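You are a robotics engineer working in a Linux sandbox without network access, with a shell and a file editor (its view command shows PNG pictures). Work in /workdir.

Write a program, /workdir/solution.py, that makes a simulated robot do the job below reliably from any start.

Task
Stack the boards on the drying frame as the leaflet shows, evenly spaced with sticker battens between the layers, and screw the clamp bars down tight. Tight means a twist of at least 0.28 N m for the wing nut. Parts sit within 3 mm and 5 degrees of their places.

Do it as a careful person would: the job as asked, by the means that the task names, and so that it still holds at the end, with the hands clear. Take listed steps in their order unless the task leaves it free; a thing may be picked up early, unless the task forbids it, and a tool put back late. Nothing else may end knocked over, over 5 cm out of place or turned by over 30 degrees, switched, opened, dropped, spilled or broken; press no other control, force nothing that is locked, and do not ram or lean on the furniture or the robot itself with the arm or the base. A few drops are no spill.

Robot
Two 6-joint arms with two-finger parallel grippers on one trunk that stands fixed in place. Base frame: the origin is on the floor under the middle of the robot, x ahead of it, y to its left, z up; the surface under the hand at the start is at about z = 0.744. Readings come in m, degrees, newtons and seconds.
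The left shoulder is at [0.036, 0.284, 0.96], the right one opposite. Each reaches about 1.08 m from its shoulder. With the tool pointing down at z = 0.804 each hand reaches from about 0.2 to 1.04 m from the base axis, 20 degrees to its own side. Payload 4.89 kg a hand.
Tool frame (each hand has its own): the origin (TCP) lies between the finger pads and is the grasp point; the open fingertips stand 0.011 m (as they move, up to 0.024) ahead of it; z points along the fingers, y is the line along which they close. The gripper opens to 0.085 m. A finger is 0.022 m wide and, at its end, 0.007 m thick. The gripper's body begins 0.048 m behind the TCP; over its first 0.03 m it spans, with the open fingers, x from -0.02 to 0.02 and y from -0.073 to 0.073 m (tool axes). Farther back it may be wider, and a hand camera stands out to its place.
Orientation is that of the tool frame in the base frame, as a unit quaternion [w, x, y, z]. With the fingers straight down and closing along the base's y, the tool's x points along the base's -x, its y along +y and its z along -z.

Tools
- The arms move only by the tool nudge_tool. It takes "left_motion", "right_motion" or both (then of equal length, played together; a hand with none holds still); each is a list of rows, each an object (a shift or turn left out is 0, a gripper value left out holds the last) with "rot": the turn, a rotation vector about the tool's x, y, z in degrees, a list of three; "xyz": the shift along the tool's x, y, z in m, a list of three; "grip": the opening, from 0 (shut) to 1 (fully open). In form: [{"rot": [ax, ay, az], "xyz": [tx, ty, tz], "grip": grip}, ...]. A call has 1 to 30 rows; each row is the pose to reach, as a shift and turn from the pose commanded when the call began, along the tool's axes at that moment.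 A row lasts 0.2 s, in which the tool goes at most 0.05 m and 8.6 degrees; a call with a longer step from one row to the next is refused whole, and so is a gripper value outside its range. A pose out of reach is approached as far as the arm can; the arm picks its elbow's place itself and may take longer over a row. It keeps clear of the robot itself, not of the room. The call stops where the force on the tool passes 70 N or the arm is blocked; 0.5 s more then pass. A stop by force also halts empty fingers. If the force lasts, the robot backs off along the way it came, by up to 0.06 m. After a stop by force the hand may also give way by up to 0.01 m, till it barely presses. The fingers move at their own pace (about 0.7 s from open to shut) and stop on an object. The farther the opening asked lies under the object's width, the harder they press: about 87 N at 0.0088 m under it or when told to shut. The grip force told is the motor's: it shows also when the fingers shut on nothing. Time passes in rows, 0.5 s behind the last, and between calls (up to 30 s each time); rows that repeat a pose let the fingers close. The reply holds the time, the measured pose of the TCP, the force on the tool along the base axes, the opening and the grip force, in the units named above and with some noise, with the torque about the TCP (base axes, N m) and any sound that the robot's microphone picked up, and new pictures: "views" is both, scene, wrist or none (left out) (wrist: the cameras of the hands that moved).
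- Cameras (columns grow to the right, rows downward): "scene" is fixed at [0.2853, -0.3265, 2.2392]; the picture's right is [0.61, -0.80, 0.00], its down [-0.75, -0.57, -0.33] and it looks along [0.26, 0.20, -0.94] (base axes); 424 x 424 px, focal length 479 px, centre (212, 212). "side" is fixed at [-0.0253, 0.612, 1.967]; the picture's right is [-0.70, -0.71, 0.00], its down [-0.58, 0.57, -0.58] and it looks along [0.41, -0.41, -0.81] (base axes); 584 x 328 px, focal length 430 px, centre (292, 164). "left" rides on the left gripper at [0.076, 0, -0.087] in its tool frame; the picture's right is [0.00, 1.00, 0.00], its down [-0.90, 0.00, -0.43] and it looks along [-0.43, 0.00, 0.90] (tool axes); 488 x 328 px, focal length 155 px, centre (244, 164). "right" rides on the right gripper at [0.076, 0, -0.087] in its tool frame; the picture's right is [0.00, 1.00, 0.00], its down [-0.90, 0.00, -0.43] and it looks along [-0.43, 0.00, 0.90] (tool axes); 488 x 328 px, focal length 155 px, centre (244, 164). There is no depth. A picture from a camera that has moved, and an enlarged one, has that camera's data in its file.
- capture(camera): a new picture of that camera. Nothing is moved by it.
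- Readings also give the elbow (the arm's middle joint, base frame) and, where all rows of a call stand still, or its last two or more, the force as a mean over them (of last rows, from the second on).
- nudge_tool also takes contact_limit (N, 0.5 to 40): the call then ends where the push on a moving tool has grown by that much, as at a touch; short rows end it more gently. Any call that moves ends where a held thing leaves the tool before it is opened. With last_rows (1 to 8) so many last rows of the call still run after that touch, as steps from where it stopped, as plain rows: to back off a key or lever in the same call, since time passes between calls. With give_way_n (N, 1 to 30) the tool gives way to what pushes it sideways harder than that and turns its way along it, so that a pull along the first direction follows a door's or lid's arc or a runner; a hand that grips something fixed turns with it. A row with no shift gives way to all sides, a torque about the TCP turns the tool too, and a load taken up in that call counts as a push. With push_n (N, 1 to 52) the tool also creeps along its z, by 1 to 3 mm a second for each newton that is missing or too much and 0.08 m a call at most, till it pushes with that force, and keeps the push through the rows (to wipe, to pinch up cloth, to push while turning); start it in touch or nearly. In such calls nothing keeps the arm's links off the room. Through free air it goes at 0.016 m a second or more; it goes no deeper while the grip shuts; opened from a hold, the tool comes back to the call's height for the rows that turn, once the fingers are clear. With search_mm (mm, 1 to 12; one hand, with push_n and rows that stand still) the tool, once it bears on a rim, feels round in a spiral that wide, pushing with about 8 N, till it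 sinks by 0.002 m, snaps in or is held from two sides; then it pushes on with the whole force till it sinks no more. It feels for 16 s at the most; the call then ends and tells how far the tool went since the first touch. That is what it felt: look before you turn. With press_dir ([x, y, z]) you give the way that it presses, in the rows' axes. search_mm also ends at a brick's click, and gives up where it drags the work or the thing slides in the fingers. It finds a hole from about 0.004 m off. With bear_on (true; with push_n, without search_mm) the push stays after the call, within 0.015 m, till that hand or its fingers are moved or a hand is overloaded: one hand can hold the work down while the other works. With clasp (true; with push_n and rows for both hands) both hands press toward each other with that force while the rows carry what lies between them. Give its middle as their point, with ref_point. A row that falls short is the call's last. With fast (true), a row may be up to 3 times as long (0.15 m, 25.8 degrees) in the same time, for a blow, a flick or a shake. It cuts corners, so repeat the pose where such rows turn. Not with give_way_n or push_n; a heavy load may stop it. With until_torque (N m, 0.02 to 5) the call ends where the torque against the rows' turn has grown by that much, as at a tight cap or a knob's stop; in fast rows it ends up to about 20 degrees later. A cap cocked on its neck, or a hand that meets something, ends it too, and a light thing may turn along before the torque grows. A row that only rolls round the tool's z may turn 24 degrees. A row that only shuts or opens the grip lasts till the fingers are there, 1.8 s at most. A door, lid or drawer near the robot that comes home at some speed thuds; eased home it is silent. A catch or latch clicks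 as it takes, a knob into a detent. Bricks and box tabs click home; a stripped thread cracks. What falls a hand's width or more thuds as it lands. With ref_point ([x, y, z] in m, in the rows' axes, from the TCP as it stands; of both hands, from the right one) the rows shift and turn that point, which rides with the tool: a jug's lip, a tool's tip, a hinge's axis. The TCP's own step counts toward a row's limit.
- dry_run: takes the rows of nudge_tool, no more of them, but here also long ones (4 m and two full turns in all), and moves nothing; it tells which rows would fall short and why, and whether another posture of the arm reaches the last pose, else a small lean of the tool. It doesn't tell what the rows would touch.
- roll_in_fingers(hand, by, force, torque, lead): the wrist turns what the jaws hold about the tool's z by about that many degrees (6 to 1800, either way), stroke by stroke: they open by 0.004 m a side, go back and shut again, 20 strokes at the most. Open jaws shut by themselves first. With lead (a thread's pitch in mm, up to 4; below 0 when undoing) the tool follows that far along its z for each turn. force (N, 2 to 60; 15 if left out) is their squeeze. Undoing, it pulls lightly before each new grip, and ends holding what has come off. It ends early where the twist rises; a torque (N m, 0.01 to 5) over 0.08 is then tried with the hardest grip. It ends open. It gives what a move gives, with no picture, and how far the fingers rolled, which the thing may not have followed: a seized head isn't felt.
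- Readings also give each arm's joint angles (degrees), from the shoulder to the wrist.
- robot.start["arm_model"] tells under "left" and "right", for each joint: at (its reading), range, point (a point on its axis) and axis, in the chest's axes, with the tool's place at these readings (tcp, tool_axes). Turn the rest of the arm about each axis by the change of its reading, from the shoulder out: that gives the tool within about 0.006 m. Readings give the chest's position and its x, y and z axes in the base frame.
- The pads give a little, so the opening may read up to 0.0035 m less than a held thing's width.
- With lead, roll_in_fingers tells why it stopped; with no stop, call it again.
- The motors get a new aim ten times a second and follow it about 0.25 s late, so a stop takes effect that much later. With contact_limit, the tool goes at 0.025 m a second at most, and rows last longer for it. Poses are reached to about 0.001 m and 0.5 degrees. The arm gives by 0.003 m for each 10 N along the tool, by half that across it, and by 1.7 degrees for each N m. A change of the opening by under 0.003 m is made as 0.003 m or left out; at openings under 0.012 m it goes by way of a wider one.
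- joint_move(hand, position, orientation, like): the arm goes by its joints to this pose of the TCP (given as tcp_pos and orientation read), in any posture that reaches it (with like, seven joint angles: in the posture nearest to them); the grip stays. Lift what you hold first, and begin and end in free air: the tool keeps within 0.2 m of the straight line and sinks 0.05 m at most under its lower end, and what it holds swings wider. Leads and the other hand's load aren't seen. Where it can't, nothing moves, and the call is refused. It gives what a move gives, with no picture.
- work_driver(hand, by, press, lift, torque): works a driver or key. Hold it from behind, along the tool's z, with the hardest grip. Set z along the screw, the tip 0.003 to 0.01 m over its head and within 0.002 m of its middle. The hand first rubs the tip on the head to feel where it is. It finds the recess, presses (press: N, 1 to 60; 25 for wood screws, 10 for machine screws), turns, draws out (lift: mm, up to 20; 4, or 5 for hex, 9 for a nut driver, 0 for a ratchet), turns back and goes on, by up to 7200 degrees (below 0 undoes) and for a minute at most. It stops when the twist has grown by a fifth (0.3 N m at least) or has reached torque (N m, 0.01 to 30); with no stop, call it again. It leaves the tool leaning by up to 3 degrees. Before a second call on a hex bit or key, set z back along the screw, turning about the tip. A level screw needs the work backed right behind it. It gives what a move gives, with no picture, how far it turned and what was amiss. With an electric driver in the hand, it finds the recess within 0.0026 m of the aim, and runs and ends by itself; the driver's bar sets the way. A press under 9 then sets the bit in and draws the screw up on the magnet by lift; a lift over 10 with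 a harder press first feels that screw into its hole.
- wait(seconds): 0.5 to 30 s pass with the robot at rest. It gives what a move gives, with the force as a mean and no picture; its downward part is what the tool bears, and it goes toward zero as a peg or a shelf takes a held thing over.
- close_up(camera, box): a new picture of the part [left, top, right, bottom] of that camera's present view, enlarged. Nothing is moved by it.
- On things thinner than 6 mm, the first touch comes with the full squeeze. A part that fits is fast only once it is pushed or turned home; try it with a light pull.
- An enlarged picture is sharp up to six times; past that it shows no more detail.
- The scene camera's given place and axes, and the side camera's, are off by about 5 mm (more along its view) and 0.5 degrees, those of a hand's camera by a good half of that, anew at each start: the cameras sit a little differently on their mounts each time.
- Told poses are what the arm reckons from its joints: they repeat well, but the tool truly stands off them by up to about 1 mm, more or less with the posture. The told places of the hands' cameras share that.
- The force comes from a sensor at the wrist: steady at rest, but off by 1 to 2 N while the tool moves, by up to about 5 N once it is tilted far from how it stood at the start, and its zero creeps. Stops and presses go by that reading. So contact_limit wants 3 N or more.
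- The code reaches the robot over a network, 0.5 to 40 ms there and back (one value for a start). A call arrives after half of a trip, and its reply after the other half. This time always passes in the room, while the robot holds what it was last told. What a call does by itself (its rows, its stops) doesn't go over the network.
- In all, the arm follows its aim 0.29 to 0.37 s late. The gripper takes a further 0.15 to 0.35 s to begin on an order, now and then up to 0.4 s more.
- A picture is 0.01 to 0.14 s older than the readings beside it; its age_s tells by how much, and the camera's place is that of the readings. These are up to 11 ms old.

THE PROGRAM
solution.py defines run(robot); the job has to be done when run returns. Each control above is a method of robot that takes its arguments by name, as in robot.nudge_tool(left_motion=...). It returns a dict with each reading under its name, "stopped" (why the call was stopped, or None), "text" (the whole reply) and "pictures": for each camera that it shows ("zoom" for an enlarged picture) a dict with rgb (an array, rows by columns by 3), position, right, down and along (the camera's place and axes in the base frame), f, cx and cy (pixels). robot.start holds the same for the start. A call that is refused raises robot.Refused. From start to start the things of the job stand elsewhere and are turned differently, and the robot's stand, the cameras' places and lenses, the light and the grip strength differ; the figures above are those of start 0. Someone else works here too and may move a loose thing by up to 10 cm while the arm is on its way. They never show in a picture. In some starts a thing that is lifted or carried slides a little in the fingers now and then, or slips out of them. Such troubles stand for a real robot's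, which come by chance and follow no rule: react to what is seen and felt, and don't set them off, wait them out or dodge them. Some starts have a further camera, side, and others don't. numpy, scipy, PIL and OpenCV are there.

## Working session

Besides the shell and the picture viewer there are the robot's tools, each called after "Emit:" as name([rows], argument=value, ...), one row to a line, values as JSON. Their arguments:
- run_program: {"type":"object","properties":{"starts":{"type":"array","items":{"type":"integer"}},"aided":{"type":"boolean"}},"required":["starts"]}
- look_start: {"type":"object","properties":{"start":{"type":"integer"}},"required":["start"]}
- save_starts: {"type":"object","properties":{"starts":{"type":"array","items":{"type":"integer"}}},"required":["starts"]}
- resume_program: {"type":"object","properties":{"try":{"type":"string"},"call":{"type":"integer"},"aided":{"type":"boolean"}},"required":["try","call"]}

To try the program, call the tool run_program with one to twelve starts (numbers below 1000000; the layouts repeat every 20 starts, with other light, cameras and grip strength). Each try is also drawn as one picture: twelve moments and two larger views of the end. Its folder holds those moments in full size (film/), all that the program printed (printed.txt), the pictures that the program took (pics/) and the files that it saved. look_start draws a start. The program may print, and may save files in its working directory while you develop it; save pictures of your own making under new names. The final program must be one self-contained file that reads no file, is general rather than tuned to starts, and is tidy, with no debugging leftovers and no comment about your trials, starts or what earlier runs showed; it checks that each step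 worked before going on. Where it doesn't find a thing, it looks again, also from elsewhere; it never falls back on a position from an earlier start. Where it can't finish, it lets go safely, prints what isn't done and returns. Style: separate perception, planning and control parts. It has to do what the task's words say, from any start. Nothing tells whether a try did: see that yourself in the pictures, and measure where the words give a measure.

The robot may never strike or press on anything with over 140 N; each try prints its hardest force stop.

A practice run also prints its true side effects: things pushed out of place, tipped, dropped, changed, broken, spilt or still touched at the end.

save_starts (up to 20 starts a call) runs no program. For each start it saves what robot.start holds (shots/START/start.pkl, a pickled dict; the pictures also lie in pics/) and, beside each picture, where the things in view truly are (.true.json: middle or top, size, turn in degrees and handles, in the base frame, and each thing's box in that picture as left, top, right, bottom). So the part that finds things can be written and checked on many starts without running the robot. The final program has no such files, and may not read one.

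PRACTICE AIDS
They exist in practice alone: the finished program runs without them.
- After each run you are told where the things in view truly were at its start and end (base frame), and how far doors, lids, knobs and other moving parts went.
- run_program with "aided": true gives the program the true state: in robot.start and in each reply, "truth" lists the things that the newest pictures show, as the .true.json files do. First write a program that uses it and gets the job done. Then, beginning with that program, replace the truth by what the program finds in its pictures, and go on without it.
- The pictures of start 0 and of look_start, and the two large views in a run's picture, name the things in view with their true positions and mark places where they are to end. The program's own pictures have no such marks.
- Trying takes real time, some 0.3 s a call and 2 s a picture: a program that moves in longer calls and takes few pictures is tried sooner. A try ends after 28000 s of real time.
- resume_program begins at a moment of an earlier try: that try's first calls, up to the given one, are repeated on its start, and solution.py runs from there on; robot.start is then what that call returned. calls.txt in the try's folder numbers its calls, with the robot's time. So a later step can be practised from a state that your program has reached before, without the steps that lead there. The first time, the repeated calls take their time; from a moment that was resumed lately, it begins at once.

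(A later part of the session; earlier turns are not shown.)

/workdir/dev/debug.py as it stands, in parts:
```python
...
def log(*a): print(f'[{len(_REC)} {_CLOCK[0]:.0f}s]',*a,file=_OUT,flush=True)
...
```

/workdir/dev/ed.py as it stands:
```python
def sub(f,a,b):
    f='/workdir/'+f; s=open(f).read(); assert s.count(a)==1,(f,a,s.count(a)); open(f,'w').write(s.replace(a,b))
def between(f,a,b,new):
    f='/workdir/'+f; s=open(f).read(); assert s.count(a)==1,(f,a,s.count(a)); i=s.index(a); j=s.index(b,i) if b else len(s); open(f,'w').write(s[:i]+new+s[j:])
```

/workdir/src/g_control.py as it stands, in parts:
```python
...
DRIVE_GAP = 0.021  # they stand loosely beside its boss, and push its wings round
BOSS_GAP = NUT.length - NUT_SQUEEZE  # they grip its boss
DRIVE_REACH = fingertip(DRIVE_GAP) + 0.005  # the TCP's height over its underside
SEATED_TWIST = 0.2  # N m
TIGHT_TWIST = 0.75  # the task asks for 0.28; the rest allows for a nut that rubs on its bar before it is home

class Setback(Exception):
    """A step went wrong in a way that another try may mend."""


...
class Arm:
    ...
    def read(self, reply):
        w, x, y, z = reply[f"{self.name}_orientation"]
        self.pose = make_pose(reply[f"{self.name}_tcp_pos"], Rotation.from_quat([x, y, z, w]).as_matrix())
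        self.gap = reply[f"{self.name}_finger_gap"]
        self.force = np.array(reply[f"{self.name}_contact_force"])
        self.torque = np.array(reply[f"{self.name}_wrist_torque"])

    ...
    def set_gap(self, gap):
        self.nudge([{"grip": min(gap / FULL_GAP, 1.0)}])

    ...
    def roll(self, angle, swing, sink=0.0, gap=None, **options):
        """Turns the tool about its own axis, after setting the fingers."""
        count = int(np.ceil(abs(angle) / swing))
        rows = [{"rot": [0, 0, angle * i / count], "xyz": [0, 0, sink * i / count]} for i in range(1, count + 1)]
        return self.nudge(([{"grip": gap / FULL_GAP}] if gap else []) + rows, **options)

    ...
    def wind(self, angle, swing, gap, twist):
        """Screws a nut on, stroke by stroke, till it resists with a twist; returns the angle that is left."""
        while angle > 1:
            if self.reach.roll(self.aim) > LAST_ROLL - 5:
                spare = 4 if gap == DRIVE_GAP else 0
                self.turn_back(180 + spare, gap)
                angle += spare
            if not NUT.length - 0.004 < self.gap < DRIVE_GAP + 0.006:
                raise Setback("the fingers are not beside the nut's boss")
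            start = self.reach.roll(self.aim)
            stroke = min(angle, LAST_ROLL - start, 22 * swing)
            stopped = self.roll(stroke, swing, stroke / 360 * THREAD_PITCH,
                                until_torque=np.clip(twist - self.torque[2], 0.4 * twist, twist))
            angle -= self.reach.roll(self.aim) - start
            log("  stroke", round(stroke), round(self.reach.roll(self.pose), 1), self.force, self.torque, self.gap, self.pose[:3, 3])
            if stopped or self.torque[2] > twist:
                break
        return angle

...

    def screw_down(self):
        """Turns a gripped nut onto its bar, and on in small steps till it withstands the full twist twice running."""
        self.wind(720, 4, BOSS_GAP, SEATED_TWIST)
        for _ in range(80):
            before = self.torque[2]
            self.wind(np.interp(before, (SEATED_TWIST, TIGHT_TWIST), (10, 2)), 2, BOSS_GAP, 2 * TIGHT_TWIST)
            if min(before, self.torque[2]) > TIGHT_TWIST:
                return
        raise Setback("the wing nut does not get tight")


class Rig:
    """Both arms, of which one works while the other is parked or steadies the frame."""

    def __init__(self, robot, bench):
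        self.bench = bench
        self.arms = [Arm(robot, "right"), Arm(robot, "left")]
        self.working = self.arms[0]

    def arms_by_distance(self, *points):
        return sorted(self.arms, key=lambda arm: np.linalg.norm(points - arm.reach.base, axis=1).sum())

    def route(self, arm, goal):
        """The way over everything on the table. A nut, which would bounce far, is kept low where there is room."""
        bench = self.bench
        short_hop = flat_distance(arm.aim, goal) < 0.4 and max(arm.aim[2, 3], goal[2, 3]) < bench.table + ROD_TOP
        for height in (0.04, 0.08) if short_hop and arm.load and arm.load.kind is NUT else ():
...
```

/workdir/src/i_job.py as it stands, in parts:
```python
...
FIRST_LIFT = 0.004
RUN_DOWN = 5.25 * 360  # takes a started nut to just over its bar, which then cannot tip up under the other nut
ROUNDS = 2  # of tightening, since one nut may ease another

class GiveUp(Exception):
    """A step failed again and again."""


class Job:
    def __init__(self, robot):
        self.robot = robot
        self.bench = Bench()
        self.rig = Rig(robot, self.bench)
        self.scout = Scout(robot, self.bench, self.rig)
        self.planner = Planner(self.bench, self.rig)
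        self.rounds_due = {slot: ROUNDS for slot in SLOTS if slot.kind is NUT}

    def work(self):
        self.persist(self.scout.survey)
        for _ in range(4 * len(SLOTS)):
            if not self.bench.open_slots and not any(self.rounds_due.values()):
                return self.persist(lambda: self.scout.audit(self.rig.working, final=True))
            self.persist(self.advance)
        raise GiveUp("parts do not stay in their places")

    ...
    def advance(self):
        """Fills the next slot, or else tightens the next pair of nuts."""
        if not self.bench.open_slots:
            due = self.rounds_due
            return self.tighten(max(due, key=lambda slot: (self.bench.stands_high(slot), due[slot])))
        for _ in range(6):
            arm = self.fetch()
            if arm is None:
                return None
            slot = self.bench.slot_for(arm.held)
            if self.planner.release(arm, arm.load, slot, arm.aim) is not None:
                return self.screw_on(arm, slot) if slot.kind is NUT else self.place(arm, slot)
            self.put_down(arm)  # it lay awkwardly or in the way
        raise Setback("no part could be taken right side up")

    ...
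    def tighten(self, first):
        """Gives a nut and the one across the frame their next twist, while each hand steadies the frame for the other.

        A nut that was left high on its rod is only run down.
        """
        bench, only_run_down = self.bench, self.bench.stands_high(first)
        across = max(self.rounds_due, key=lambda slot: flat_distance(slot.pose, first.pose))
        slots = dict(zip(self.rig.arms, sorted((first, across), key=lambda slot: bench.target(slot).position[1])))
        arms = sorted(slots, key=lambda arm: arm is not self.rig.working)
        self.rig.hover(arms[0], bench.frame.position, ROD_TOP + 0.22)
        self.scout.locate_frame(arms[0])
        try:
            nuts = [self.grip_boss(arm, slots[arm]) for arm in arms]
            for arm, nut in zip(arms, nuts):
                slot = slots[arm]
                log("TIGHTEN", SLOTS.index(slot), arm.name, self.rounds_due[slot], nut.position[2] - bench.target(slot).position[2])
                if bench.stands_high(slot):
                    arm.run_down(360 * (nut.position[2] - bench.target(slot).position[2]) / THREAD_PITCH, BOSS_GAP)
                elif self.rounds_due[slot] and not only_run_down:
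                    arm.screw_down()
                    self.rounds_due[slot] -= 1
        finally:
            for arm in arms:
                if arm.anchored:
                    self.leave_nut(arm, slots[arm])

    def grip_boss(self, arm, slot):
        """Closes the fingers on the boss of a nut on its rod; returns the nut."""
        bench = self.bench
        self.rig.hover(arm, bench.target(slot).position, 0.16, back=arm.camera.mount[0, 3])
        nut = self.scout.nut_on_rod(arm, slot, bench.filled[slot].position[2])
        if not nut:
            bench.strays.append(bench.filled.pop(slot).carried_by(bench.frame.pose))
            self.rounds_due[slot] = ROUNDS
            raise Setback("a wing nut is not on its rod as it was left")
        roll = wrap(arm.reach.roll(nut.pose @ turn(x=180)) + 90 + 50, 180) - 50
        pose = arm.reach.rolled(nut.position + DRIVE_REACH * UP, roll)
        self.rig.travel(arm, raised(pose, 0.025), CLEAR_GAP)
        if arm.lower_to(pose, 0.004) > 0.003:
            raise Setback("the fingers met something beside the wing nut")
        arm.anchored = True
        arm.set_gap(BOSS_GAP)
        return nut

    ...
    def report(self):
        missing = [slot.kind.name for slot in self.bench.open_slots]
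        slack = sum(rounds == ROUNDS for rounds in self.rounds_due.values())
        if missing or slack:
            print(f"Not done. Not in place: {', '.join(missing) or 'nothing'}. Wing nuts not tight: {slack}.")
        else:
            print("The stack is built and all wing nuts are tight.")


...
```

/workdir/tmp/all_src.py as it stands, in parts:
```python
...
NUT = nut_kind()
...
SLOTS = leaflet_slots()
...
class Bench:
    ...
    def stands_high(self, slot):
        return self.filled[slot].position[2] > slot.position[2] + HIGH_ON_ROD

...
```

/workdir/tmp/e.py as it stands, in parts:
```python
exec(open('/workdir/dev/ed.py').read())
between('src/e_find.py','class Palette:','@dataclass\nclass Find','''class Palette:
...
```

```bash
cd /workdir && cat > tmp/e1.py <<'EOF'
exec(open('/workdir/dev/ed.py').read())
G='src/g_control.py'; J='src/i_job.py'
between(G,"SEATED_TWIST = 0.2","\n\nclass Setback",'''SEATED_TWIST = 0.2  # N m; the nut has met its bar
TIGHT_TWIST = 0.6  # on top of what it takes to keep the nut turning; the task asks for 0.28
MOST_TWIST = 2.6  # more would pry the fingers open
''')
sub(G,"spare = 4 if gap == DRIVE_GAP else 0","spare = 0 if gap == BOSS_GAP else 4")
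between(G,"    def screw_down(self):","\n\nclass Rig:",'''    def screw_down(self):
        """Turns a gripped nut onto its bar, and with the hardest grip on in small steps till it goes no further.

        While the stack gives, the twist grows slowly; once the nut is home, it grows steeply.
        """
        self.wind(720, 4, BOSS_GAP, SEATED_TWIST)
        self.set_gap(0.0)
        twists = [SEATED_TWIST] * 6
        try:
            for _ in range(200):
                self.wind(3, 3, 0.0, 1.5 * MOST_TWIST)
                twists.append(self.torque[2])
                turning = ndimage.median_filter(twists[:-4], 3, mode="mirror").max()
                if twists[-1] > min(turning + TIGHT_TWIST, MOST_TWIST):
                    return
            raise Setback("the wing nut does not get tight")
        finally:
            self.unwind()

    def unwind(self):
        """Eases the twist that the arm has stored, which would turn the frame once nothing steadies it."""
        for _ in range(15):
            if self.torque[2] > 1.5 * SEATED_TWIST:
                self.roll(-3 * self.torque[2], 8)
                log("  unwind", self.torque, self.gap)
''')
between(J,"RUN_DOWN =","\n\nclass GiveUp",'''RUN_DOWN = 4.9 * 360  # takes a started nut to just over its bar, which then cannot tip up under the other nut
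''')
sub(J,"self.rounds_due = {slot: ROUNDS for slot in SLOTS if slot.kind is NUT}","self.slack = [slot for slot in SLOTS if slot.kind is NUT]  # the nuts that are still to be tightened")
sub(J,"not any(self.rounds_due.values())","not self.slack")
sub(J,"""            due = self.rounds_due
            return self.tighten(max(due, key=lambda slot: (self.bench.stands_high(slot), due[slot])))""","""            return self.tighten(max(self.slack, key=self.bench.stands_high))""")
sub(J,"Gives a nut and the one across the frame their next twist, while","Tightens a nut and the one across the frame, while")
sub(J,"across = max(self.rounds_due, key","across = max(SLOTS[-4:], key")
sub(J,"arm.name, self.rounds_due[slot], nut","arm.name, nut")
sub(J,"""                elif self.rounds_due[slot] and not only_run_down:
                    arm.screw_down()
                    self.rounds_due[slot] -= 1""","""                elif slot in self.slack and not only_run_down:
                    arm.screw_down()
                    self.slack.remove(slot)""")
sub(J,"self.rounds_due[slot] = ROUNDS","self.slack += [slot] * (slot not in self.slack)")
sub(J,"""        slack = sum(rounds == ROUNDS for rounds in self.rounds_due.values())
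        if missing or slack:""","""        if missing or self.slack:""")
sub(J,"not tight: {slack}.","not tight: {len(self.slack)}.")
EOF
python3 tmp/e1.py; grep -n "rounds_due" src/*.py; dev/L 042_start411 372 440 170 | head -70
```

```text
[372 662s] load 1.0 1.0 [ 0.4 -0.1 0.8]mm [-0.02 -0.53 -0.02]deg gap 0.0421
[375 666s] seat 0.0008 [-0.4 -0.3 -0.4] [ 0.08 -0.07 0.01] [-0.6 0.2 -0.8]mm [-0.14 -0.3 -0.07]deg
[380 674s] frame 0.82 0.84 [ 0. -0.6 0. ]mm [ 0. 0. -0.02]deg
[380 674s] SLOT 12 pale board
[384 688s] inspect pale board [0.7234 0.3057 0.7375] -> [0.7227 0.3055 0.7375] 84.0 0.5 True
[385 688s] grasp 0.01 left [0.05 0. 0.0282] [ 0. -0. -1.] 0.056 room 0.0095 roll 102
[387 692s] still there 1.0 1.0 [0. 0.3 0.7]mm [-0.06 -0. 0.01]deg
[391 699s] load 1.0 1.0 [-0.1 0.3 0.5]mm [ 0. 0.16 -0.15]deg gap 0.0421
[393 700s] load 0.95 1.0 [0.4 0.1 0. ]mm [-0. 0.08 -0.17]deg gap 0.0421
[395 705s] load 0.81 0.67 [-5.4 2.3 22.2]mm [ 0.8 -0.01 0.3 ]deg gap 0.0421
[396 705s] frame 0.88 0.85 [0.2 0.3 0. ]mm [ 0. 0. -0.04]deg
[399 709s] load 0.83 0.88 [ 1.1 0.8 -4.4]mm [-0.08 1.01 0.15]deg gap 0.0421
[401 711s] load 0.86 0.91 [ 1. -0. -2.1]mm [-0.02 -0.27 -0.15]deg gap 0.0421
[403 713s] ~ stopped in row 4 (left hand): touch
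[404 714s] ~ stopped in row 3 (left hand): touch
[405 716s] ~ stopped in row 5 (left hand): touch
[406 717s] ~ stopped in row 5 (left hand): touch
[406 717s] seat 0.0152 [ 1.2 -0.3 -2.2] [ 0.04 0.18 -0.03] [ 0.3 0.4 -15.2]mm [-0.02 -0.56 0.16]deg
[408 720s] load 0.93 0.85 [-0.9 0.4 1.2]mm [-0.03 -1.19 0.17]deg gap 0.0421
[410 722s] load 0.89 0.65 [-0.1 0.2 0.7]mm [-0.01 0.12 -0.02]deg gap 0.0421
[411 722s] frame 0.91 0.86 [-0.1 -0.3 0. ]mm [0. 0. 0.05]deg
[414 726s] load 0.86 0.88 [ 0.7 -0.3 -1.9]mm [ 0.01 0.34 -0.11]deg gap 0.0421
[416 729s] ~ stopped in row 4 (left hand): touch
[417 730s] ~ stopped in row 3 (left hand): touch
[418 731s] ~ stopped in row 5 (left hand): touch
[419 733s] ~ stopped in row 4 (left hand): touch
[419 733s] seat 0.016 [ 0.6 -0.4 -2.4] [ 0.15 0.09 -0.03] [ 0.2 0.2 -16. ]mm [-0.07 -0.07 -0.14]deg
[421 735s] load 0.94 0.84 [-0.5 0.3 1.4]mm [-0.03 -0.88 0.08]deg gap 0.0421
[423 737s] load 0.91 0.73 [-0.3 0.2 0.6]mm [ 0. 0.08 -0.02]deg gap 0.0421
[424 737s] frame 0.9 0.88 [ 0.2 -0. 0. ]mm [ 0. 0. -0.]deg
[427 742s] load 0.9 0.77 [-1.2 0.6 3. ]mm [-0.04 -1.65 0.39]deg gap 0.0421
[429 743s] load 0.9 0.72 [-0.2 0.4 2. ]mm [-0.02 -0.47 0.44]deg gap 0.0421
[431 744s] load 0.91 0.73 [-0. -0.2 1.2]mm [0.01 0.32 0.2 ]deg gap 0.0421
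[433 746s] ~ stopped in row 3 (left hand): touch
[434 747s] ~ stopped in row 3 (left hand): touch
[435 749s] ~ stopped in row 5 (left hand): touch
[436 750s] ~ stopped in row 5 (left hand): touch
[436 750s] seat 0.0262 [ 1.2 -0.1 0.7] [ 0.2 0.1 -0.03] [ -1.3 0.3 -26.2]mm [0.15 0.1 0.02]deg
[436 750s] SETBACK the pale board does not go down into its place [0.6096 0.0251 0.8756]
[438 752s] load 0.93 0.75 [ 0.4 -0.5 -1.7]mm [ 0.05 0.57 -0.04]deg gap 0.0421
[438 752s] SETBACK there is no free place for the pale board [0.6096 0.0256 0.9048]
[438 752s] SETBACK there is no free place for the pale board [0.6096 0.0256 0.9048]
[438 752s] SETBACK there is no free place for the pale board [0.6096 0.0256 0.9048]
[438 752s] SETBACK there is no free place for the pale board [0.6096 0.0256 0.9048]
[438 752s] SETBACK there is no free place for the pale board [0.6096 0.0256 0.9048]
[438 752s] SETBACK there is no free place for the pale board [0.6096 0.0256 0.9048]
[438 752s] SETBACK there is no free place for the pale board [0.6096 0.0256 0.9048]
[438 752s] SETBACK there is no free place for the pale board [0.6096 0.0256 0.9048]
[438 752s] SETBACK there is no free place for the pale board [0.6096 0.0256 0.9048]
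[438 752s] SETBACK there is no free place for the pale board [0.6096 0.0256 0.9048]
[438 752s] SETBACK there is no free place for the pale board [0.6096 0.0256 0.9048]
[438 752s] Traceback (most recent call last):
[438 752s] END real 937 cpu 129
```

```bash
cd /workdir && cat src/h_scout.py
```

```text
# ======================================================================================
# Perception on the move: bringing the cameras to where they are needed
# ======================================================================================

TOLERANCES = (0.0016, 1.5), (0.0021, 2.5), (0.0026, 3.5), (0.003, 5.0)  # distances and angles; the last is the task's
GAP_DEPTHS = (0, 0.0025, 0.005, 0.0075)  # how far a nut may have sunk between two boards
SWEEP = [(x, side * y) for side in (-1, 1) for x, y in ((0.35, 0.45), (0.75, 0.45), (0.75, 0.12), (0.38, 0.12))]


class Scout:
    """Keeps the bench's picture of the work up to date."""

    def __init__(self, robot, bench, rig):
        self.bench, self.rig = bench, rig
        self.scene = Camera(robot, "scene")
        self.palette = Palette()
        self.level = 0.0  # the height of the uppermost layer of boards that has been begun
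        self.faults = Counter()  # how often the part in each slot was found out of place

    def lookouts(self):
        """Views with the area that they cover: first the scene camera's, then those of a sweep with each hand."""
        self.rig.park(*self.rig.arms)
        yield self.scene.tiles(), WORK_AREA
        for spot in np.c_[SWEEP, np.full(len(SWEEP), self.bench.table)]:
            arm = self.rig.arms_by_distance(spot)[0]
            self.rig.hover(arm, spot, 0.36, 180)
            yield [arm.camera.view_of(spot[None], 0.35)], area_round(spot, 0.4)

    def survey(self):
        bench = self.bench
        for count, (views, area) in enumerate(self.lookouts()):
            fit = find_frame(views, area, bench.table)
            if fit and fit.support > 0.5:
                break
        else:
            raise Setback("the drying frame was not found")
        bench.frame = fit.body
        self.calibrate_hands()
        if count == 0:
            self.scene.correction = shift(*(bench.frame.position - fit.body.position) @ views[0].pose[:3, :3])
        views, area = next(self.lookouts())
        self.locate_leaflet()
        finds = find_planks(views, area, bench.table, self.palette, bench.stack)
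        self.palette.learn([find for find in finds if find.merit > 0.22])
        self.scan(views, area, BATTEN)
        bodies = bench.loose + [bench.frame]
        bench.outline = cv2.convexHull(np.float32(np.vstack([body.corners[:, :2] for body in bodies])))
        self.scan(views, area, NUT)
        log("loose", [(b.kind.name[:3], b.position[:2].round(2).tolist()) for b in bench.loose])

    def locate_leaflet(self):
        """Looks for the leaflet with the scene camera, and if need be with the hands' cameras."""
        bench = self.bench
        for camera in [self.scene] + [arm.camera for arm in self.rig.arms]:
            if camera.arm:
                outward = tool_down(bench.frame.position + (0.12, 0, 0.45), 180) @ turn(y=-25)
                self.rig.travel(camera.arm, camera.arm.reach.within(outward))
            view = camera.view_of(bench.frame.corners, 0.5)
            fit = find_leaflet(view, area_round(bench.frame.position, 0.45), bench.table)
            log("leaflet", camera.name, fit and (round(fit.support, 2), delta(bench.frame.pose, fit.body.pose)))
            if fit and fit.support > 0.8:
                bench.fixtures = [fit.body]
                return
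        print("The leaflet was not seen near the frame.")

    def calibrate_hands(self):
        """Calibrates both hands' cameras, and makes them agree on the table's height."""
        bench = self.bench
        heights = [self.calibrate(arm) for arm in self.rig.arms]
        bench.table = np.mean(heights)
        bench.frame = bench.frame.carried_by(shift(z=bench.table - heights[-1]))
        for arm, height in zip(self.rig.arms, heights):
            arm.camera.correction = shift(*(height - bench.table) * arm.camera.mount[2, :3]) @ arm.camera.correction

    def calibrate(self, arm):
        """Finds how a hand's camera sits on its mount, and with that the frame's place; returns the table's height."""
        bench, side, views = self.bench, arm.reach.side, []
        for yaw, pitch, distance, aside in ((-80, 0, 0.24, 0), (0, 0, 0.27, 0.12), (0, -22, 0.22, 0),
                                            (0, 0, 0.19, -0.08), (80, 20, 0.21, 0), (80, -18, 0.24, 0)):
            pose = tool_down(bench.frame.position + 0.06 * UP, 180 + side * yaw) @ turn(y=pitch)
            self.rig.travel(arm, arm.reach.within(pose @ shift(-0.02, side * aside, -distance)))
            views.append(arm.camera.view_of(bench.frame.corners, 0.02))
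        fit = find_frame(views[1:2], area_round(bench.frame.position, 0.3), bench.table)
        fit = fit and calibrate_camera(views, fit.body)
        if not fit or fit.support < 0.7:
            raise Setback(f"the {arm.name} hand's views of the frame disagree")
        log("calibrated", arm.name, fit.support, fit.body.position, heading(fit.body.pose[:, 0]), fit.correction[:3, 3], rotation_vector(fit.correction))
        arm.camera.correction = arm.camera.correction @ fit.correction
        bench.frame, bench.table = fit.body, fit.body.position[2]
        return bench.table

    def locate_frame(self, arm):
        """Measures the frame's place anew from where the hand is; returns the view."""
        bench = self.bench
        view = arm.camera.view_of(bench.frame.corners, 0.02)
        view.screens += [arm.held] if arm.load else []
        view.screens += [body for body in bench.strays if body.kind is not NUT]
        for guess in self.frame_guesses(view):
            whole = refit(view, Body(stack_shape(tuple(bench.filled)), guess), freedom_of(0.003, 0, 1))
            parts = [body.carried_by(whole.body.pose) for body in bench.filled.values()]
            fit = fit_edges([view], Body(FRAME, whole.body.pose), freedom_of(0.0007, 0, 0.2), parts, search=False)
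            log("  frame", round(whole.support, 2), round(fit.support, 2), delta(bench.frame.pose, fit.body.pose))
            if whole.support + fit.support > (0.95 if flat_distance(fit.body.pose, guess) < 0.005 else 1.15):
                bench.frame = fit.body
                return view
        raise Setback("the frame is not where it was")

    def frame_guesses(self, view):
        last = self.bench.frame
        yield last.pose
        fit = find_frame([view], area_round(last.position, 0.35), self.bench.table)
        if fit:
            yield fit.body.pose @ turn(z=180 * (fit.body.pose[:3, 0] @ last.pose[:3, 0] < 0))

    def sight_rod(self, arm, slot):
        """Corrects the frame's place by the tip of the rod under the hand; tells whether the tip was seen."""
        bench = self.bench
        tip = Body(ROD_TIP, bench.frame.pose @ shift(*slot.position[:2], ROD_TOP))
        fit = fit_edges([arm.camera.view_of(tip.corners, 0.02)], tip, freedom_of(0.0012))
        log("  rod", round(fit.support, 2), delta(tip.pose, fit.body.pose))
        if fit.support > 0.68:
            bench.frame = bench.frame.carried_by(shift(*fit.body.position - tip.position))
        return fit.support > 0.68

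    def scan(self, views, area, kind):
        """Finds the nuts, or else all timber, on an area of the table, and notes what has come or gone."""
        bench = self.bench
        if kind is NUT:
            timber = [body for body in bench.loose if body.kind is not NUT]
            finds = find_nuts(views, area, bench.table, bench.stack + bench.fixtures + timber, bench.is_near)
        else:
            finds = find_planks(views, area, bench.table, self.palette, bench.stack + bench.strays)
        sure = [find.body for find in finds if find.sure]

        def stays(body):
            if (body.kind is NUT) != (kind is NUT):
                return True
            inside = ((body.corners[:, :2] > area[0] + 0.02) & (body.corners[:, :2] < area[1] - 0.02)).all()
            gone = (inside and share_shown(views, body, bench.stack) > 0.95
                    and not any(overlap(body, find.body) for find in finds)
                    and fit_edges(views, body, freedom_of(0.001, 0.001), bench.stack).support < 0.7)
            return not gone and not any(overlap(body, other) for other in sure)

        bench.loose = sure + [body for body in bench.loose if stays(body)]
        return finds

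    def candidates(self, slot):
        """The parts for a slot, each freshly measured from close by: first loose ones, then any that lie askew."""
        bench = self.bench
        for hint in self.hints(slot):
            arm = self.rig.arms_by_distance(hint.position, bench.target(slot).position)[0]
            with suppress(OutOfReach):
                body = self.inspect_nut(arm, hint) if hint.kind is NUT else self.inspect_timber(arm, hint)
                if body:
                    yield body
        for spot in [bench.frame.position[:2]] + (SWEEP if slot.kind is not NUT else []):
            bench.strays.append(part(slot.kind, shift(*spot, bench.table)))
            yield from self.trace_strays()

    def hints(self, slot):
        """Where parts for a slot were last seen, the handiest first, and then where a new search shows some.

        Doubtful finds come after the sure ones. If a nut is still wanted then, anything small is worth a close look.
        """
        def bother(body):
            cramped = any(room_between(body, other) < 0.013 for other in bench.neighbours(body))
            return flat_distance(body.pose, self.rig.working.pose) + cramped + 2 * (bench.misses_on(body) > 1)

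        bench, doubtful = self.bench, []
        known = [body for body in bench.loose if body.kind is slot.kind and bench.is_near(body.position)]
        yield from sorted(known, key=bother)
        for views, area in self.lookouts():
            for find in (find for find in self.scan(views, area, slot.kind) if find.body.kind is slot.kind):
                log("SEARCH", find.body.position.round(2), round(find.merit, 2), find.whole)
                if find.sure and bench.is_near(find.body.position):
                    yield find.body
                else:
                    doubtful.append(find)
        yield from (find.body for find in without_overlaps(doubtful))
        for views, area in self.lookouts() if slot.kind is NUT else ():
            spots = filter(bench.is_near, small_things(views, area, bench.table, bench.stack + bench.fixtures))
            yield from (resting_nut(spot, 0, ON_SIDE, bench.table) for spot in itertools.islice(spots, 4))

    def trace_strays(self):
        """Finds where the strays lie now, and returns them, uppermost first. Those flat on the table become loose."""
        bench, traced = self.bench, []
        for _ in range(8):
            stray = next((body for body in bench.strays if body not in traced), None)
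            if stray:
                trace = self.trace_nut if stray.kind is NUT else self.trace_timber
                traced.append(trace(self.rig.arms_by_distance(stray.position)[0], stray))
        return sorted((body for body in traced if body in bench.strays + bench.loose), key=lambda body: -body.middle[2])

    def views_round(self, arm, body):
        """Views of a piece of timber's whereabouts from three sides, or from as near there as the hand gets."""
        yaw = heading(body.pose[:, 0])
        for aside, ahead in ((0.14, 0.04), (-0.14, 0.04), (0, 0.15)):
            spot = apply(shift(*body.position[:2], self.bench.table) @ turn(z=yaw), (0, aside, 0))
            with suppress(OutOfReach):
                self.rig.hover(arm, spot, 0.34, yaw, back=-ahead)
            yield arm.camera.view_of(np.array([(*body.position[:2], self.bench.table + 0.05)]), 0.27)

    def trace_timber(self, arm, stray):
        """Looks for a piece of timber, and checks what it may have knocked aside."""
        bench, guess = self.bench, stray
        bench.forget(stray)
        for _ in range(2):
            views, known = list(self.views_round(arm, guess)), bench.neighbours(guess, 0.8)
            find = find_fallen_plank(views, guess, area_round(guess.position, 0.32), bench.table, self.palette, known)
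            if not 0.25 < find.merit < 0.85:
                break
            guess = find.body
        body = find.body if find.merit > 0.68 else None
        log("TRACED", stray.kind.name, body and (body.middle - (0, 0, bench.table), body.pose[2, :3]))
        if body:
            (bench.loose if body.top < bench.table + body.kind.height + 0.004 else bench.strays).append(body)
        for other in [other for other in known if other in bench.loose and other.kind is not NUT]:
            others = bench.neighbours(other)
            fit = fit_edges(views, other, freedom_of(0.002, 0, 1), others)
            if share_shown(views, other, others) > 0.7 and flat_distance(other.pose, stray.pose) < 0.2:
                bench.forget(other)
                (bench.loose if fit.support > 0.65 else bench.strays).append(fit.body)
        if room_between(stray.carried_by(shift(z=bench.table - stray.bottom)), bench.frame) < 0.03:
            self.audit(arm)
        return body

    def trace_nut(self, arm, stray):
        """Returns a nut that lies on top of the stack; if there is none, it is on a rod or on the table."""
        bench = self.bench
        bench.forget(stray)
        bench.loose.append(resting_nut(stray.position, 0, ON_SIDE, bench.table))
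        height = stray.position[2] - bench.table
        if flat_distance(stray.pose, bench.frame.pose) > 0.25 or height < SLOTS[-1].bottom - 0.03:
            return None
        self.rig.hover(arm, bench.frame.position, ROD_TOP + 0.22)
        view = self.locate_frame(arm)
        for slot in bench.open_slots:
            if slot.kind is NUT and self.nut_on_rod(arm, slot, np.clip(height, slot.position[2], ROD_TOP - 0.002)):
                return None
        for kind in (PALE, BAR):
            floors = [bench.target(slot) for slot in SLOTS if slot.kind is kind]
            for find in find_nuts([view], area_round(bench.frame.position, 0.25), floors[0].top, bench.stack,
                                  lambda spot: min(body.clearance(spot[None])[0] for body in floors) < 0.02):
                nut = None if bench.is_screwed_on(find.body) else self.measure_nut(arm, find.body, GAP_DEPTHS)
                if nut and not bench.is_screwed_on(nut):
                    bench.strays.append(nut)
                    return nut
        return None

    def inspect_timber(self, arm, hint):
        for margin in (0.04, 0.13, 0.04):
            self.rig.hover(arm, hint.position, 0.26, heading(hint.pose[:, 0]))
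            view = arm.camera.view_of(hint.corners, margin)
            finds = self.scan([view], area_round(hint.position, 0.24 + margin), hint.kind)
            finds = [find for find in finds if find.body.kind is hint.kind]
            if finds:
                find = min(finds, key=lambda find: flat_distance(find.body.pose, hint.pose))
                log("  inspect", hint.kind.name, hint.position, "->", find.body.position, round(heading(find.body.pose[:, 0]), 1), round(find.merit, 2), find.whole)
                if find.whole and flat_distance(find.body.pose, hint.pose) < 0.03:
                    return find.body
                hint = find.body
            elif margin > 0.1:
                return None
        self.bench.loose = [body for body in self.bench.loose if not overlap(body, hint)]
        return self.trace_timber(arm, hint)

    def inspect_nut(self, arm, hint):
        self.hover_by_nut(arm, hint, 0.04, 0.22)
        finds = self.scan([arm.camera.view_of(hint.corners, 0.12)], area_round(hint.position, 0.16), NUT)
        guesses = [find.body for find in finds]
        guesses += [] if any(overlap(hint, guess) for guess in guesses) else [hint]
        for guess in sorted(guesses, key=lambda guess: flat_distance(guess.pose, hint.pose)):
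            nut = self.measure_nut(arm, guess)
            self.bench.forget(guess)
            if nut:
                self.bench.loose.append(nut)
                return nut
        return None

    def hover_by_nut(self, arm, nut, aside, height):
        """Brings the camera to that side of a nut which is turned away from the frame."""
        away = heading(nut.position - self.bench.frame.position)
        self.rig.hover(arm, nut.position + apply(turn(z=away), (aside, 0, 0)), height, away + 90, back=height / 4)

    def measure_nut(self, arm, guess, sinkings=(0,)):
        """A nut near a guess as a steep and a slanting close-up show it, or None."""
        others = self.bench.stack
        self.hover_by_nut(arm, guess, 0.04, 0.22)
        view = arm.camera.view_of(guess.corners, 0.025)
        fit = likeliest_rest(view, guess.middle, guess.bottom, others)
        if fit and fit.support > 0.55 and (len(sinkings) > 1 or fit.body.pose[2, 2] < 0.7 or fit.support < 0.9):
            self.hover_by_nut(arm, fit.body, 0.16, 0.18)
            fit = settle_nut(view, arm.camera.view_of(fit.body.corners, 0.02), fit.body, sinkings, others)
        log("  nut", fit and (round(fit.support, 2), fit.body.middle, fit.body.pose[2, :3], delta(guess.pose, fit.body.pose)))
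        return fit.body if fit and fit.support > 0.7 else None

    def confirm(self, arm, body):
        """Makes sure, from just over a part, that it still lies where it was measured."""
        view = arm.camera.view_of(body.corners, 0.02)
        freedom = freedom_of(0.001, 0.001) if body.kind is NUT else (0.001, 0.002, 0.001, 1, 0.3, 0.5)
        fit = fit_edges([view], body, freedom, self.bench.neighbours(body))
        log("  still there", round(fit.support, 2), round(fit.end_support, 2), delta(body.pose, fit.body.pose))
        if fit.support < 0.45 or fit.end_support < 0.25 or flat_distance(fit.body.pose, body.pose) > 0.003:
            raise Setback(f"the {body.kind.name} is no longer where it was")

    def check_load(self, arm):
        """Measures how the load sits in the fingers; returns how far any corner of it has slid."""
        if arm.load.kind is not NUT:
            arm.load = squared_up(arm.load, arm.gap)
        held = arm.held
        view = arm.camera.view_of(held.points, 0.015)
        freedom = (0.002, 0.0003, 0.002, 1, 6, 3) if held.kind is NUT else (0.003, 0.0005, 0.002, 0.3, 2, 0.3)
        fit = refit(view, held, freedom)
        log("  load", round(fit.support, 2), round(fit.end_support, 2), delta(held.pose, fit.body.pose), "gap", arm.gap)
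        if fit.support > 0.55:
            arm.load = fit.body.carried_by(inverse(arm.pose))
        return np.linalg.norm(arm.held.corners - held.corners, axis=1).max()

    def audit(self, arm, final=False):
        """Checks the uppermost boards and what lies on them; parts out of place count as strays."""
        bench = self.bench
        self.level = max([self.level] + [slot.position[2] for slot in bench.filled if slot.kind in BOARDS])
        self.rig.hover(arm, bench.frame.position, self.level + 0.25)
        view = self.locate_frame(arm)
        for slot in [slot for slot in bench.filled if slot.position[2] >= self.level and slot.kind is not NUT]:
            target = bench.target(slot)
            others = [bench.frame] + [bench.target(other) for other in bench.filled if other is not slot]
            if share_shown([view], target, others) < 0.5:
                continue
            fit = refit(view, target, (0.003, 0.002, 0, 0, 0, 1), others)
            log("  RESULT", slot.kind.name, round(fit.support, 2), round(fit.end_support, 2), delta(target.pose, fit.body.pose), round(share_shown([view], target, others), 2))
            limits = TOLERANCES[-1] if final else self.tolerance(slot)
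            if fit.support < 0.55 or fit.end_support < 0.3 or np.greater(offset_from(target, fit.body), limits).any():
                del bench.filled[slot]
                bench.strays.append(fit.body)
                self.faults[slot] += 1

    def tolerance(self, slot):
        """Boards are held to less than the task allows, the more so while they are easily and usefully laid anew."""
        if slot.kind not in BOARDS:
            return TOLERANCES[-1]
        covered = any(other.position[2] > slot.position[2] for other in self.bench.filled)
        return TOLERANCES[min(self.faults[slot] + covered, len(TOLERANCES) - 1)]

    def nut_on_rod(self, arm, slot, height):
        """Notes and returns the nut that stands on a slot's rod at about that height, if there is one."""
        bench = self.bench
        expected = part(NUT, bench.frame.pose @ shift(*slot.position[:2], height))
        others = [bench.target(other) for other in bench.filled if other is not slot]
        view = arm.camera.view_of(expected.corners, 0.025)
        fit = max((refit(view, expected.at(expected.pose @ turn(z=yaw)), freedom_of(0.001, 0, 12), others)
                   for yaw in range(0, 180, 36)), key=lambda fit: fit.support)
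        log("  nut on rod", round(fit.support, 2), delta(expected.pose, fit.body.pose))
        if fit.support < 0.7 or flat_distance(fit.body.pose, expected.pose) > 0.006:
            return None
        bench.filled[slot] = fit.body.carried_by(inverse(bench.frame.pose))
        return fit.body
```

```bash
cd /workdir && sed -n '/def release(self/,$p' src/f_plan.py; cat dev/rv.py dev/replay.py
```

```text
    def release(self, arm, load, slot, start):
        """The tool's pose that puts a load in its slot, or None if it is held unsuitably for that."""
        target = self.bench.target(slot)
        if load.kind is not slot.kind:
            return None
        if slot.kind is NUT:
            pivot = apply(load.pose, WING_TIP_HEIGHT * UP)  # the rod's tip swings the nut upright about this
            pose = arm.reach.rolled((*target.position[:2], self.bench.table + ROD_TOP + WING_TIP_HEIGHT), FIRST_ROLL)
            square = (angle_between(load.pose[:3, 2], -UP) < 8
                      and abs(load.pose[2, 1]) < 0.04 and abs(load.pose[1, 1]) > 0.95)
            return pose @ shift(*-pivot) if square and arm.reach.allows(pose) else None
        poses = [make_pose(target.middle, target.pose[:3, :3]) @ turn(z=flip) @ turn(x=over)
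                 @ inverse(make_pose(load.middle, load.pose[:3, :3])) for flip in (0, 180) for over in (0, 180)]
        poses = [pose for pose in poses if angle_between(pose[:3, 2], -UP) < 36 and arm.reach.allows(pose, 0.12)
                 and room_for_hand(arm.reach, pose, load.kind.width, [self.bench.frame], self.bench.table) > 0]
        rolls = [arm.reach.roll(pose) for pose in poses]
        efforts = [abs(roll - arm.reach.roll(start)) + 0.3 * abs(roll) for roll in rolls]
        return poses[np.argmin(efforts)] if poses else None

    def resting_place(self, arm):
        """Where to put a load down, right side up if the grasp allows: the resting part and the tool's pose."""
        bench, spots = self.bench, self.spots_for(arm)
        gap = arm.gap + 2 * release_slack(arm.load)
        for spacing, tilt, spot in itertools.product((1.0, 0.3, 0.15, -1.0), (UPRIGHT, WINGS_DOWN, ON_SIDE), spots):
            places = [(rest, settling_release(arm.load, rest)) for rest in self.rests(arm, spot, tilt)]
            places.sort(key=lambda place: abs(arm.reach.roll(place[1]) - 0.7 * arm.reach.roll(arm.aim)))
            for rest, pose in places:
                if (arm.reach.allows(pose) and room_for_hand(arm.reach, pose, gap, [], bench.table) > 0.003 * spacing
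                        and self.is_free(rest, spacing)
                        and (tilt == UPRIGHT or spacing < 0.2 or self.lies_handily(rest))
                        and room_for_hand(arm.reach, pose, gap, bench.neighbours(rest), bench.table) > 0.003 * spacing
                        and self.rig.reaches(arm, pose)):
                    return rest, pose
        raise Setback(f"there is no free place for the {arm.load.kind.name}")

    def spots_for(self, arm):
        """Poses on the table, in easy reach and away from the stack: a grid, and where parts have lain."""
        def suits(point):
            return (bench.margin_of([point]) > 0 and bench.frame.clearance(point[None])[0] > 0.11
                    and not any(user.reach.strain(tool_down(point + height * UP, 0))
                                for user in users for height in (0, 0.15)))

        def bother(spot):
            cannot_lean = any(users[-1].reach.strain(tool_down(spot[:3, 3] + (*aside, 0), 0))
                              for aside in circle(0.08, count=4))
            return flat_distance(spot, handy) + max(-spot[1, 3] * arm.reach.side, 0) + 0.3 * cannot_lean

        bench, users = self.bench, [arm]
        if arm.load.kind is NUT and bench.open_slots:
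            users.append(self.rig.arms_by_distance(bench.target(bench.slot_for(arm.held)).position)[0])
        grid = [shift(0.03 * x, 0.03 * y) @ bench.frame.pose for x, y in itertools.product(range(-25, 26), repeat=2)]
        spots = [shift(*pose[:2, 3], bench.table) @ turn(z=heading(pose[:, 0])) for pose in grid + bench.vacated]
        handy = shift(*(2 * arm.held.position + (0.42, 0, 0)) / 3)  # toward where both hands work with ease
        return sorted((spot for spot in spots if suits(spot[:3, 3])), key=bother)

    def rests(self, arm, spot, tilt):
        """How the load could rest on a spot."""
        poses = [spot @ turn(z=yaw) for yaw in range(0, 360, 30)]
        if arm.load.kind is not NUT:
            return [part(arm.load.kind, pose) for pose in poses if tilt == UPRIGHT]
        return [resting_nut(spot[:3, 3], heading(pose[:, 0]), tilt, self.bench.table) for pose in poses]

    def lies_handily(self, body):
        """Whether a part could be taken with its best grasp."""
        reach, grasp = self.arms_for(body)[0].reach, min(grasps_for(body), key=lambda grasp: grasp.cost)
        return (reach.allows(grasp.pose, 0.08) and abs(reach.roll(grasp.pose)) < 140 and
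                room_for_hand(reach, grasp.pose, grasp.opening, self.bench.neighbours(body), self.bench.table) > 0.001)

    def is_free(self, rest, spacing):
        """Whether a resting part keeps that share of its usual distance from the others and from the outline."""
        margin, room = (0.13 * spacing, 0.05 * spacing) if rest.kind is NUT else (-0.015, 0.02 * spacing)
        return (self.bench.margin_of(rest.corners[:8]) > margin and room_between(rest, self.bench.frame) > 0.01
                and all(room_between(rest, other, abs(room)) >= room for other in self.bench.neighbours(rest)))
exec(open('/workdir/dev/off.py').read())
import re
def log(*a): print(*a)
def delta(a,b):
    d=inverse(a)@b; return f'{np.round(d[:3,3]*1000,1)}mm {np.round(rotation_vector(d),2)}deg'
class Run:
    def __init__(s,name):
        s.dir=f'/workdir/runs/{name}'; s.S,s.R=pickle.load(open(s.dir+'/rec.pkl','rb')); s.out=open(s.dir+'/out.txt').read().split('\n')
        F=sorted(glob.glob(s.dir+'/pics/*_zoom.png'),key=lambda f:int(f.split('/')[-1].split('_')[0]))
        idx=[i+1 for i,r in enumerate(s.R) if r[0]=='close_up' and not isinstance(r[2],str)]
        s.F=dict(zip(idx,F[-len(idx):])); s.corr={'scene':np.eye(4)}
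        for l in s.out:
            if 'calibrated' in l:
                a=[np.array(x.split(),float) for x in re.findall(r'\[([-\d\. e]+)\]',l)]
                s.corr[l.split()[3]]=shift(*a[1])@turn(*a[2]); s.table=a[0][2]
                s.frame=Body(FRAME,shift(*a[0])@turn(z=float(re.findall(r'\] (-?[\d\.]+) \[',l)[0])))
    def tool(s,call,h=None):
        n,k,r=s.R[call-1]; h=h or k['camera']
        while f'{h}_tcp_pos' not in r: call-=1; r=s.R[call-1][2]
        w,x,y,z=r[f'{h}_orientation']; return make_pose(r[f'{h}_tcp_pos'],Rotation.from_quat([x,y,z,w]).as_matrix()),r[f'{h}_finger_gap']
    def view(s,call):
        n,k,r=s.R[call-1]; p=dict(r['pictures']['zoom']); p['rgb']=cv2.imread(s.F[call])[:,:,::-1]; h=k['camera']; sc=[]
        if h!='scene': t,g=s.tool(call); sc=[Body(jaws_shape(round(g,3)),t)]
        return View(p,s.corr[h],sc)
    def lines(s,pat): return [(int(l[1:].split()[0]),l) for l in s.out if re.search(pat,l)]
#!/usr/bin/env python3
"""replay.py RUN CALL : replays a run with its own solution.py up to a call and saves the job's state to tmp/state.pkl"""
import sys,pickle,glob,cv2,importlib.util,io,gc
class Stop(BaseException): pass
class Replay:
    replaying=True
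    class Refused(Exception): pass
    def __init__(s,run,upto=10**9,live=None):
        s.start,s.R=pickle.load(open(run+'/rec.pkl','rb')); s.n=0; s.k=0; s.upto=upto; s.live=live
        if live: s.Refused=live.Refused; s.replaying=False
        s.F=sorted(glob.glob(run+'/pics/*_zoom.png'),key=lambda f:int(f.split('/')[-1].split('_')[0]))
        s.F=s.F[-sum(r[0]=='close_up' and not isinstance(r[2],str) for r in s.R):]
    def __getattr__(s,name):
        def f(**k):
            if s.n>=min(s.upto,len(s.R)):
                if s.live: return getattr(s.live,name)(**k)
                raise Stop()
            n,_,r=s.R[s.n]; s.n+=1
            assert n==name,(s.n,n,name)
            if isinstance(r,str): raise s.Refused(r)
            if n=='close_up':
                r=dict(r); r['pictures']={'zoom':dict(r['pictures']['zoom'],rgb=cv2.imread(s.F[s.k])[:,:,::-1].copy())}; s.k+=1
            return r
        return f
def replay(run,call,source=None,out=None):
    spec=importlib.util.spec_from_file_location('old',source or run+'/solution.py'); m=importlib.util.module_from_spec(spec); sys.modules['old']=m; spec.loader.exec_module(m)
    m._OUT=out or io.StringIO(); jobs=[]
    init=m.Job.__init__
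    def spy(self,robot): jobs.append(self); init(self,robot)
    m.Job.__init__=spy
    try: m._run(m._Rec(Replay(run,call)))
    except Stop: pass
    return m,jobs[0]
if __name__=='__main__':
    run=glob.glob('/workdir/runs/'+sys.argv[1])[0]; call=int(sys.argv[2])
    m,job=replay(run,call)
    b=job.bench
    S=dict(start=Replay(run).start,frame=b.frame.pose,table=b.table,loose=[(x.kind.name,x.pose) for x in b.loose],strays=[(x.kind.name,x.pose) for x in b.strays],
           filled=[(m.SLOTS.index(s),x.pose) for s,x in b.filled.items()],
           corr={c.name:c.correction for c in [job.scout.scene]+[a.camera for a in job.rig.arms]},aims={a.name:a.aim for a in job.rig.arms},
           tints={k.name:v for k,v in job.scout.palette.tints.items()},table_top=b.outline)
    pickle.dump(S,open('/workdir/tmp/state.pkl','wb')); print(m._OUT.getvalue()[-600:])
```

```bash
cd /workdir && cat dev/off.py | head -40; grep -n "^def refit" -B1 -A22 src/*.py | cut -d- -f3- ; sed -n '/^def fit_edges/,/^def calibrate_camera/p' src/d_see.py | head -120
```

```text
import glob,pickle,time,sys
_src=''.join(open(f).read() for f in sorted(glob.glob('/workdir/src/*.py')))
open('/workdir/tmp/all_src.py','w').write(_src)
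exec(compile(_src,'/workdir/tmp/all_src.py','exec'))
np.set_printoptions(precision=3, suppress=True, linewidth=200)
RUNS=[f'010_start{s}' for s in (21,24,26,27,28,30,31,33,34,35,39,53)]
def load(run):
    L=pickle.load(open(f'/workdir/runs/{run}/log.pkl','rb'))
    for p in L:
        if isinstance(p['right'],tuple):
            p['hands']={'left':p['left'],'right':p['right']}; p['right']=np.cross(p['down'],p['along'])
    try: T=pickle.load(open(f'/workdir/runs/{run}/truth.pkl','rb'))
    except Exception: T=None
    return {p['name']:p for p in L},T
def mkview(p,corr=np.eye(4)):
    sc=[]
    if p['cam'] in('left','right'):
        t,R,g=p['hands'][p['cam']]; sc=[Body(jaws_shape(round(g,3)),make_pose(t,R))]
    return View(p,corr,sc)
def draw(v,bodies,k=2,col=(0,0,255)):
    im=cv2.resize(np.clip(v.image,0,255).astype(np.uint8),None,fx=k,fy=k,interpolation=cv2.INTER_CUBIC)[:,:,::-1].copy()
    for b in bodies:
        idx=b.shape.edges_seen_from(apply(inverse(b.pose),v.eye)); P=apply(b.pose,b.shape.points[idx]); P=P[v.shows(P,[o for o in bodies if o is not b])]
        for u in (v.project(P)+0.5)*k-0.5: cv2.circle(im,(int(u[0]*16),int(u[1]*16)),10,col,-1,cv2.LINE_AA,4)
    return im
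def sheet(ims,cols,name='/workdir/tmp/a.png'):
    h=max(i.shape[0] for i in ims); w=max(i.shape[1] for i in ims)
    out=np.zeros((h*-(-len(ims)//cols),w*cols,3),np.uint8)
    for n,i in enumerate(ims): out[n//cols*h:n//cols*h+i.shape[0],n%cols*w:n%cols*w+i.shape[1]]=i
    cv2.imwrite(name,out)
try: CAL=pickle.load(open('/workdir/tmp/cal.pkl','rb'))
except Exception: pass
KINDS={k.name:k for k in (DARK,ORANGE,PALE,BATTEN,BAR)}
def truebodies(T): return [part(KINDS[t['name']],shift(*t['centre'][:2],t['foot_top_z'][0])@turn(z=t['yaw'])) for t in T if t['name'] in KINDS]
def scenecorr(L,run):
    vs=[mkview(L[f'scene{i}']) for i in range(4)]; F=Body(FRAME,CAL[run,'right'][0])
    f=find_frame(vs,area_round(F.position,0.25),F.position[2])
    c=shift(*(vs[0].pose[:3,:3].T@(F.position-f.body.position)))
    return c@fit_edges([v.corrected(c) for v in vs],F,np.zeros(6),camera_freedom=freedom_of(0.002,0.003,0.7,0.03)).correction

src/d_see.py:171:def refit(view, body, freedom, others=()):
    """Fits a body near where it is expected, and searches more widely if that does not convince."""
    fit = fit_edges([view], body, freedom, others)
    for widening in (2, 4):
        if fit.support < 0.82 or fit.end_support < 0.5:
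            wider = fit_edges([view], body, np.multiply(freedom, widening), others).body
            fit = max(fit, fit_edges([view], wider, freedom, others), key=lambda fit: fit.quality)
    return fit


def freedom_of(level=0.0, height=0.0, yaw=0.0, tilt=0.0):
    return np.array([level, level, height, tilt, tilt, yaw])


def calibrate_camera(views, frame):
    """The frame's pose and a hand camera's mounting error, from views of the frame from several sides."""
    singles = [fit_edges([view], frame, freedom_of(0.008, 0.007, 1.0)).body for view in views]
    singles = [fit_edges([view], body, freedom_of(0.002, 0.004, 0.5, 0.3)).body for view, body in zip(views, singles)]
    rows = np.vstack([np.c_[np.eye(3), -view.pose[:3, :3]] for view in views] + [0.05 * np.eye(6)[3:]])
    places = np.hstack([body.position for body in singles] + [np.zeros(3)])
    solution = np.linalg.lstsq(rows, places, rcond=None)[0]
    yaw = heading(np.median([body.pose[:3, 0] for body in singles], axis=0))
    fit = Fit(frame.at(shift(*solution[:3]) @ turn(z=yaw)), shift(*solution[3:]))
def fit_edges(views, body, freedom, others=(), camera_freedom=np.zeros(6), search=True, level=False):
    """Moves a body, and the camera if that is free, till its edges lie on those in the pictures.

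    A freedom holds the likely errors along and about the body's or the camera's own axes;
    with `level`, the body's are along and about those of the base.
    """
    axes = body.pose[:3, :3].T if level else np.eye(3)
    freedom = block_diag(axes, axes, np.eye(6)) * np.r_[freedom, camera_freedom]
    total, correction = np.zeros(12), np.eye(4)
    for stage, spread in enumerate((1.0, 0.3, 0.15, 0.05)):
        traces = [EdgeTrace(view.corrected(correction), body, others, freedom, spread) for view in views]
        traces = [trace for trace in traces if trace.count]
        if sum(trace.count for trace in traces) < 15:
            return Fit(body, correction)
        if stage == 0 and search:
            step = searched_step(traces)
        else:
            step, borne_out = solved_step(traces, total)
        total += step
        body = body.at(body.pose @ step_pose((freedom @ step)[:6]))
        correction = correction @ step_pose((freedom @ step)[6:])
    ends = borne_out[np.hstack([trace.crosswise for trace in traces])]
    strength = sum(trace.merits(step[None], 0.1)[0] for trace in traces) / len(borne_out)
    return Fit(body, correction, borne_out.mean(), ends.mean() if len(ends) > 5 else 1.0, strength)


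def searched_step(traces):
    scatter = np.random.default_rng(0).normal(size=(2500, 12)) * np.any(traces[0].slopes, axis=0)
    best = scatter[0] = np.zeros(12)
    for spread in (1.0, 0.35, 0.12):
        steps = best + spread * scatter
        merits = sum(trace.merits(steps, 0.06 * spread) for trace in traces)
        best = steps[np.argmax(merits * np.exp(-0.005 * (steps ** 2).sum(1)))]
    return best


def solved_step(traces, total):
    slopes = np.vstack([trace.slopes for trace in traces])
    offsets, distinct = np.hstack([trace.nearest_edges() for trace in traces])
    leeway = np.hstack([0.5 + 0.0002 * trace.pixels_per_metre for trace in traces])
    reach = np.hstack([np.full(trace.count, trace.reach) for trace in traces])
    step = np.zeros(12)
    for _ in range(8):
        weights = distinct / (1 + ((offsets - slopes @ step) / np.maximum(0.7 * leeway, reach / 5)) ** 2)
        step = np.linalg.solve(slopes.T @ (slopes * weights[:, None]) + np.eye(12),
                               slopes.T @ (weights * offsets) - total)
    return step, distinct * (np.abs(offsets - slopes @ step) < 1.6 * leeway)


def refit(view, body, freedom, others=()):
    """Fits a body near where it is expected, and searches more widely if that does not convince."""
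    fit = fit_edges([view], body, freedom, others)
    for widening in (2, 4):
        if fit.support < 0.82 or fit.end_support < 0.5:
            wider = fit_edges([view], body, np.multiply(freedom, widening), others).body
            fit = max(fit, fit_edges([view], wider, freedom, others), key=lambda fit: fit.quality)
    return fit


def freedom_of(level=0.0, height=0.0, yaw=0.0, tilt=0.0):
    return np.array([level, level, height, tilt, tilt, yaw])


def calibrate_camera(views, frame):
```

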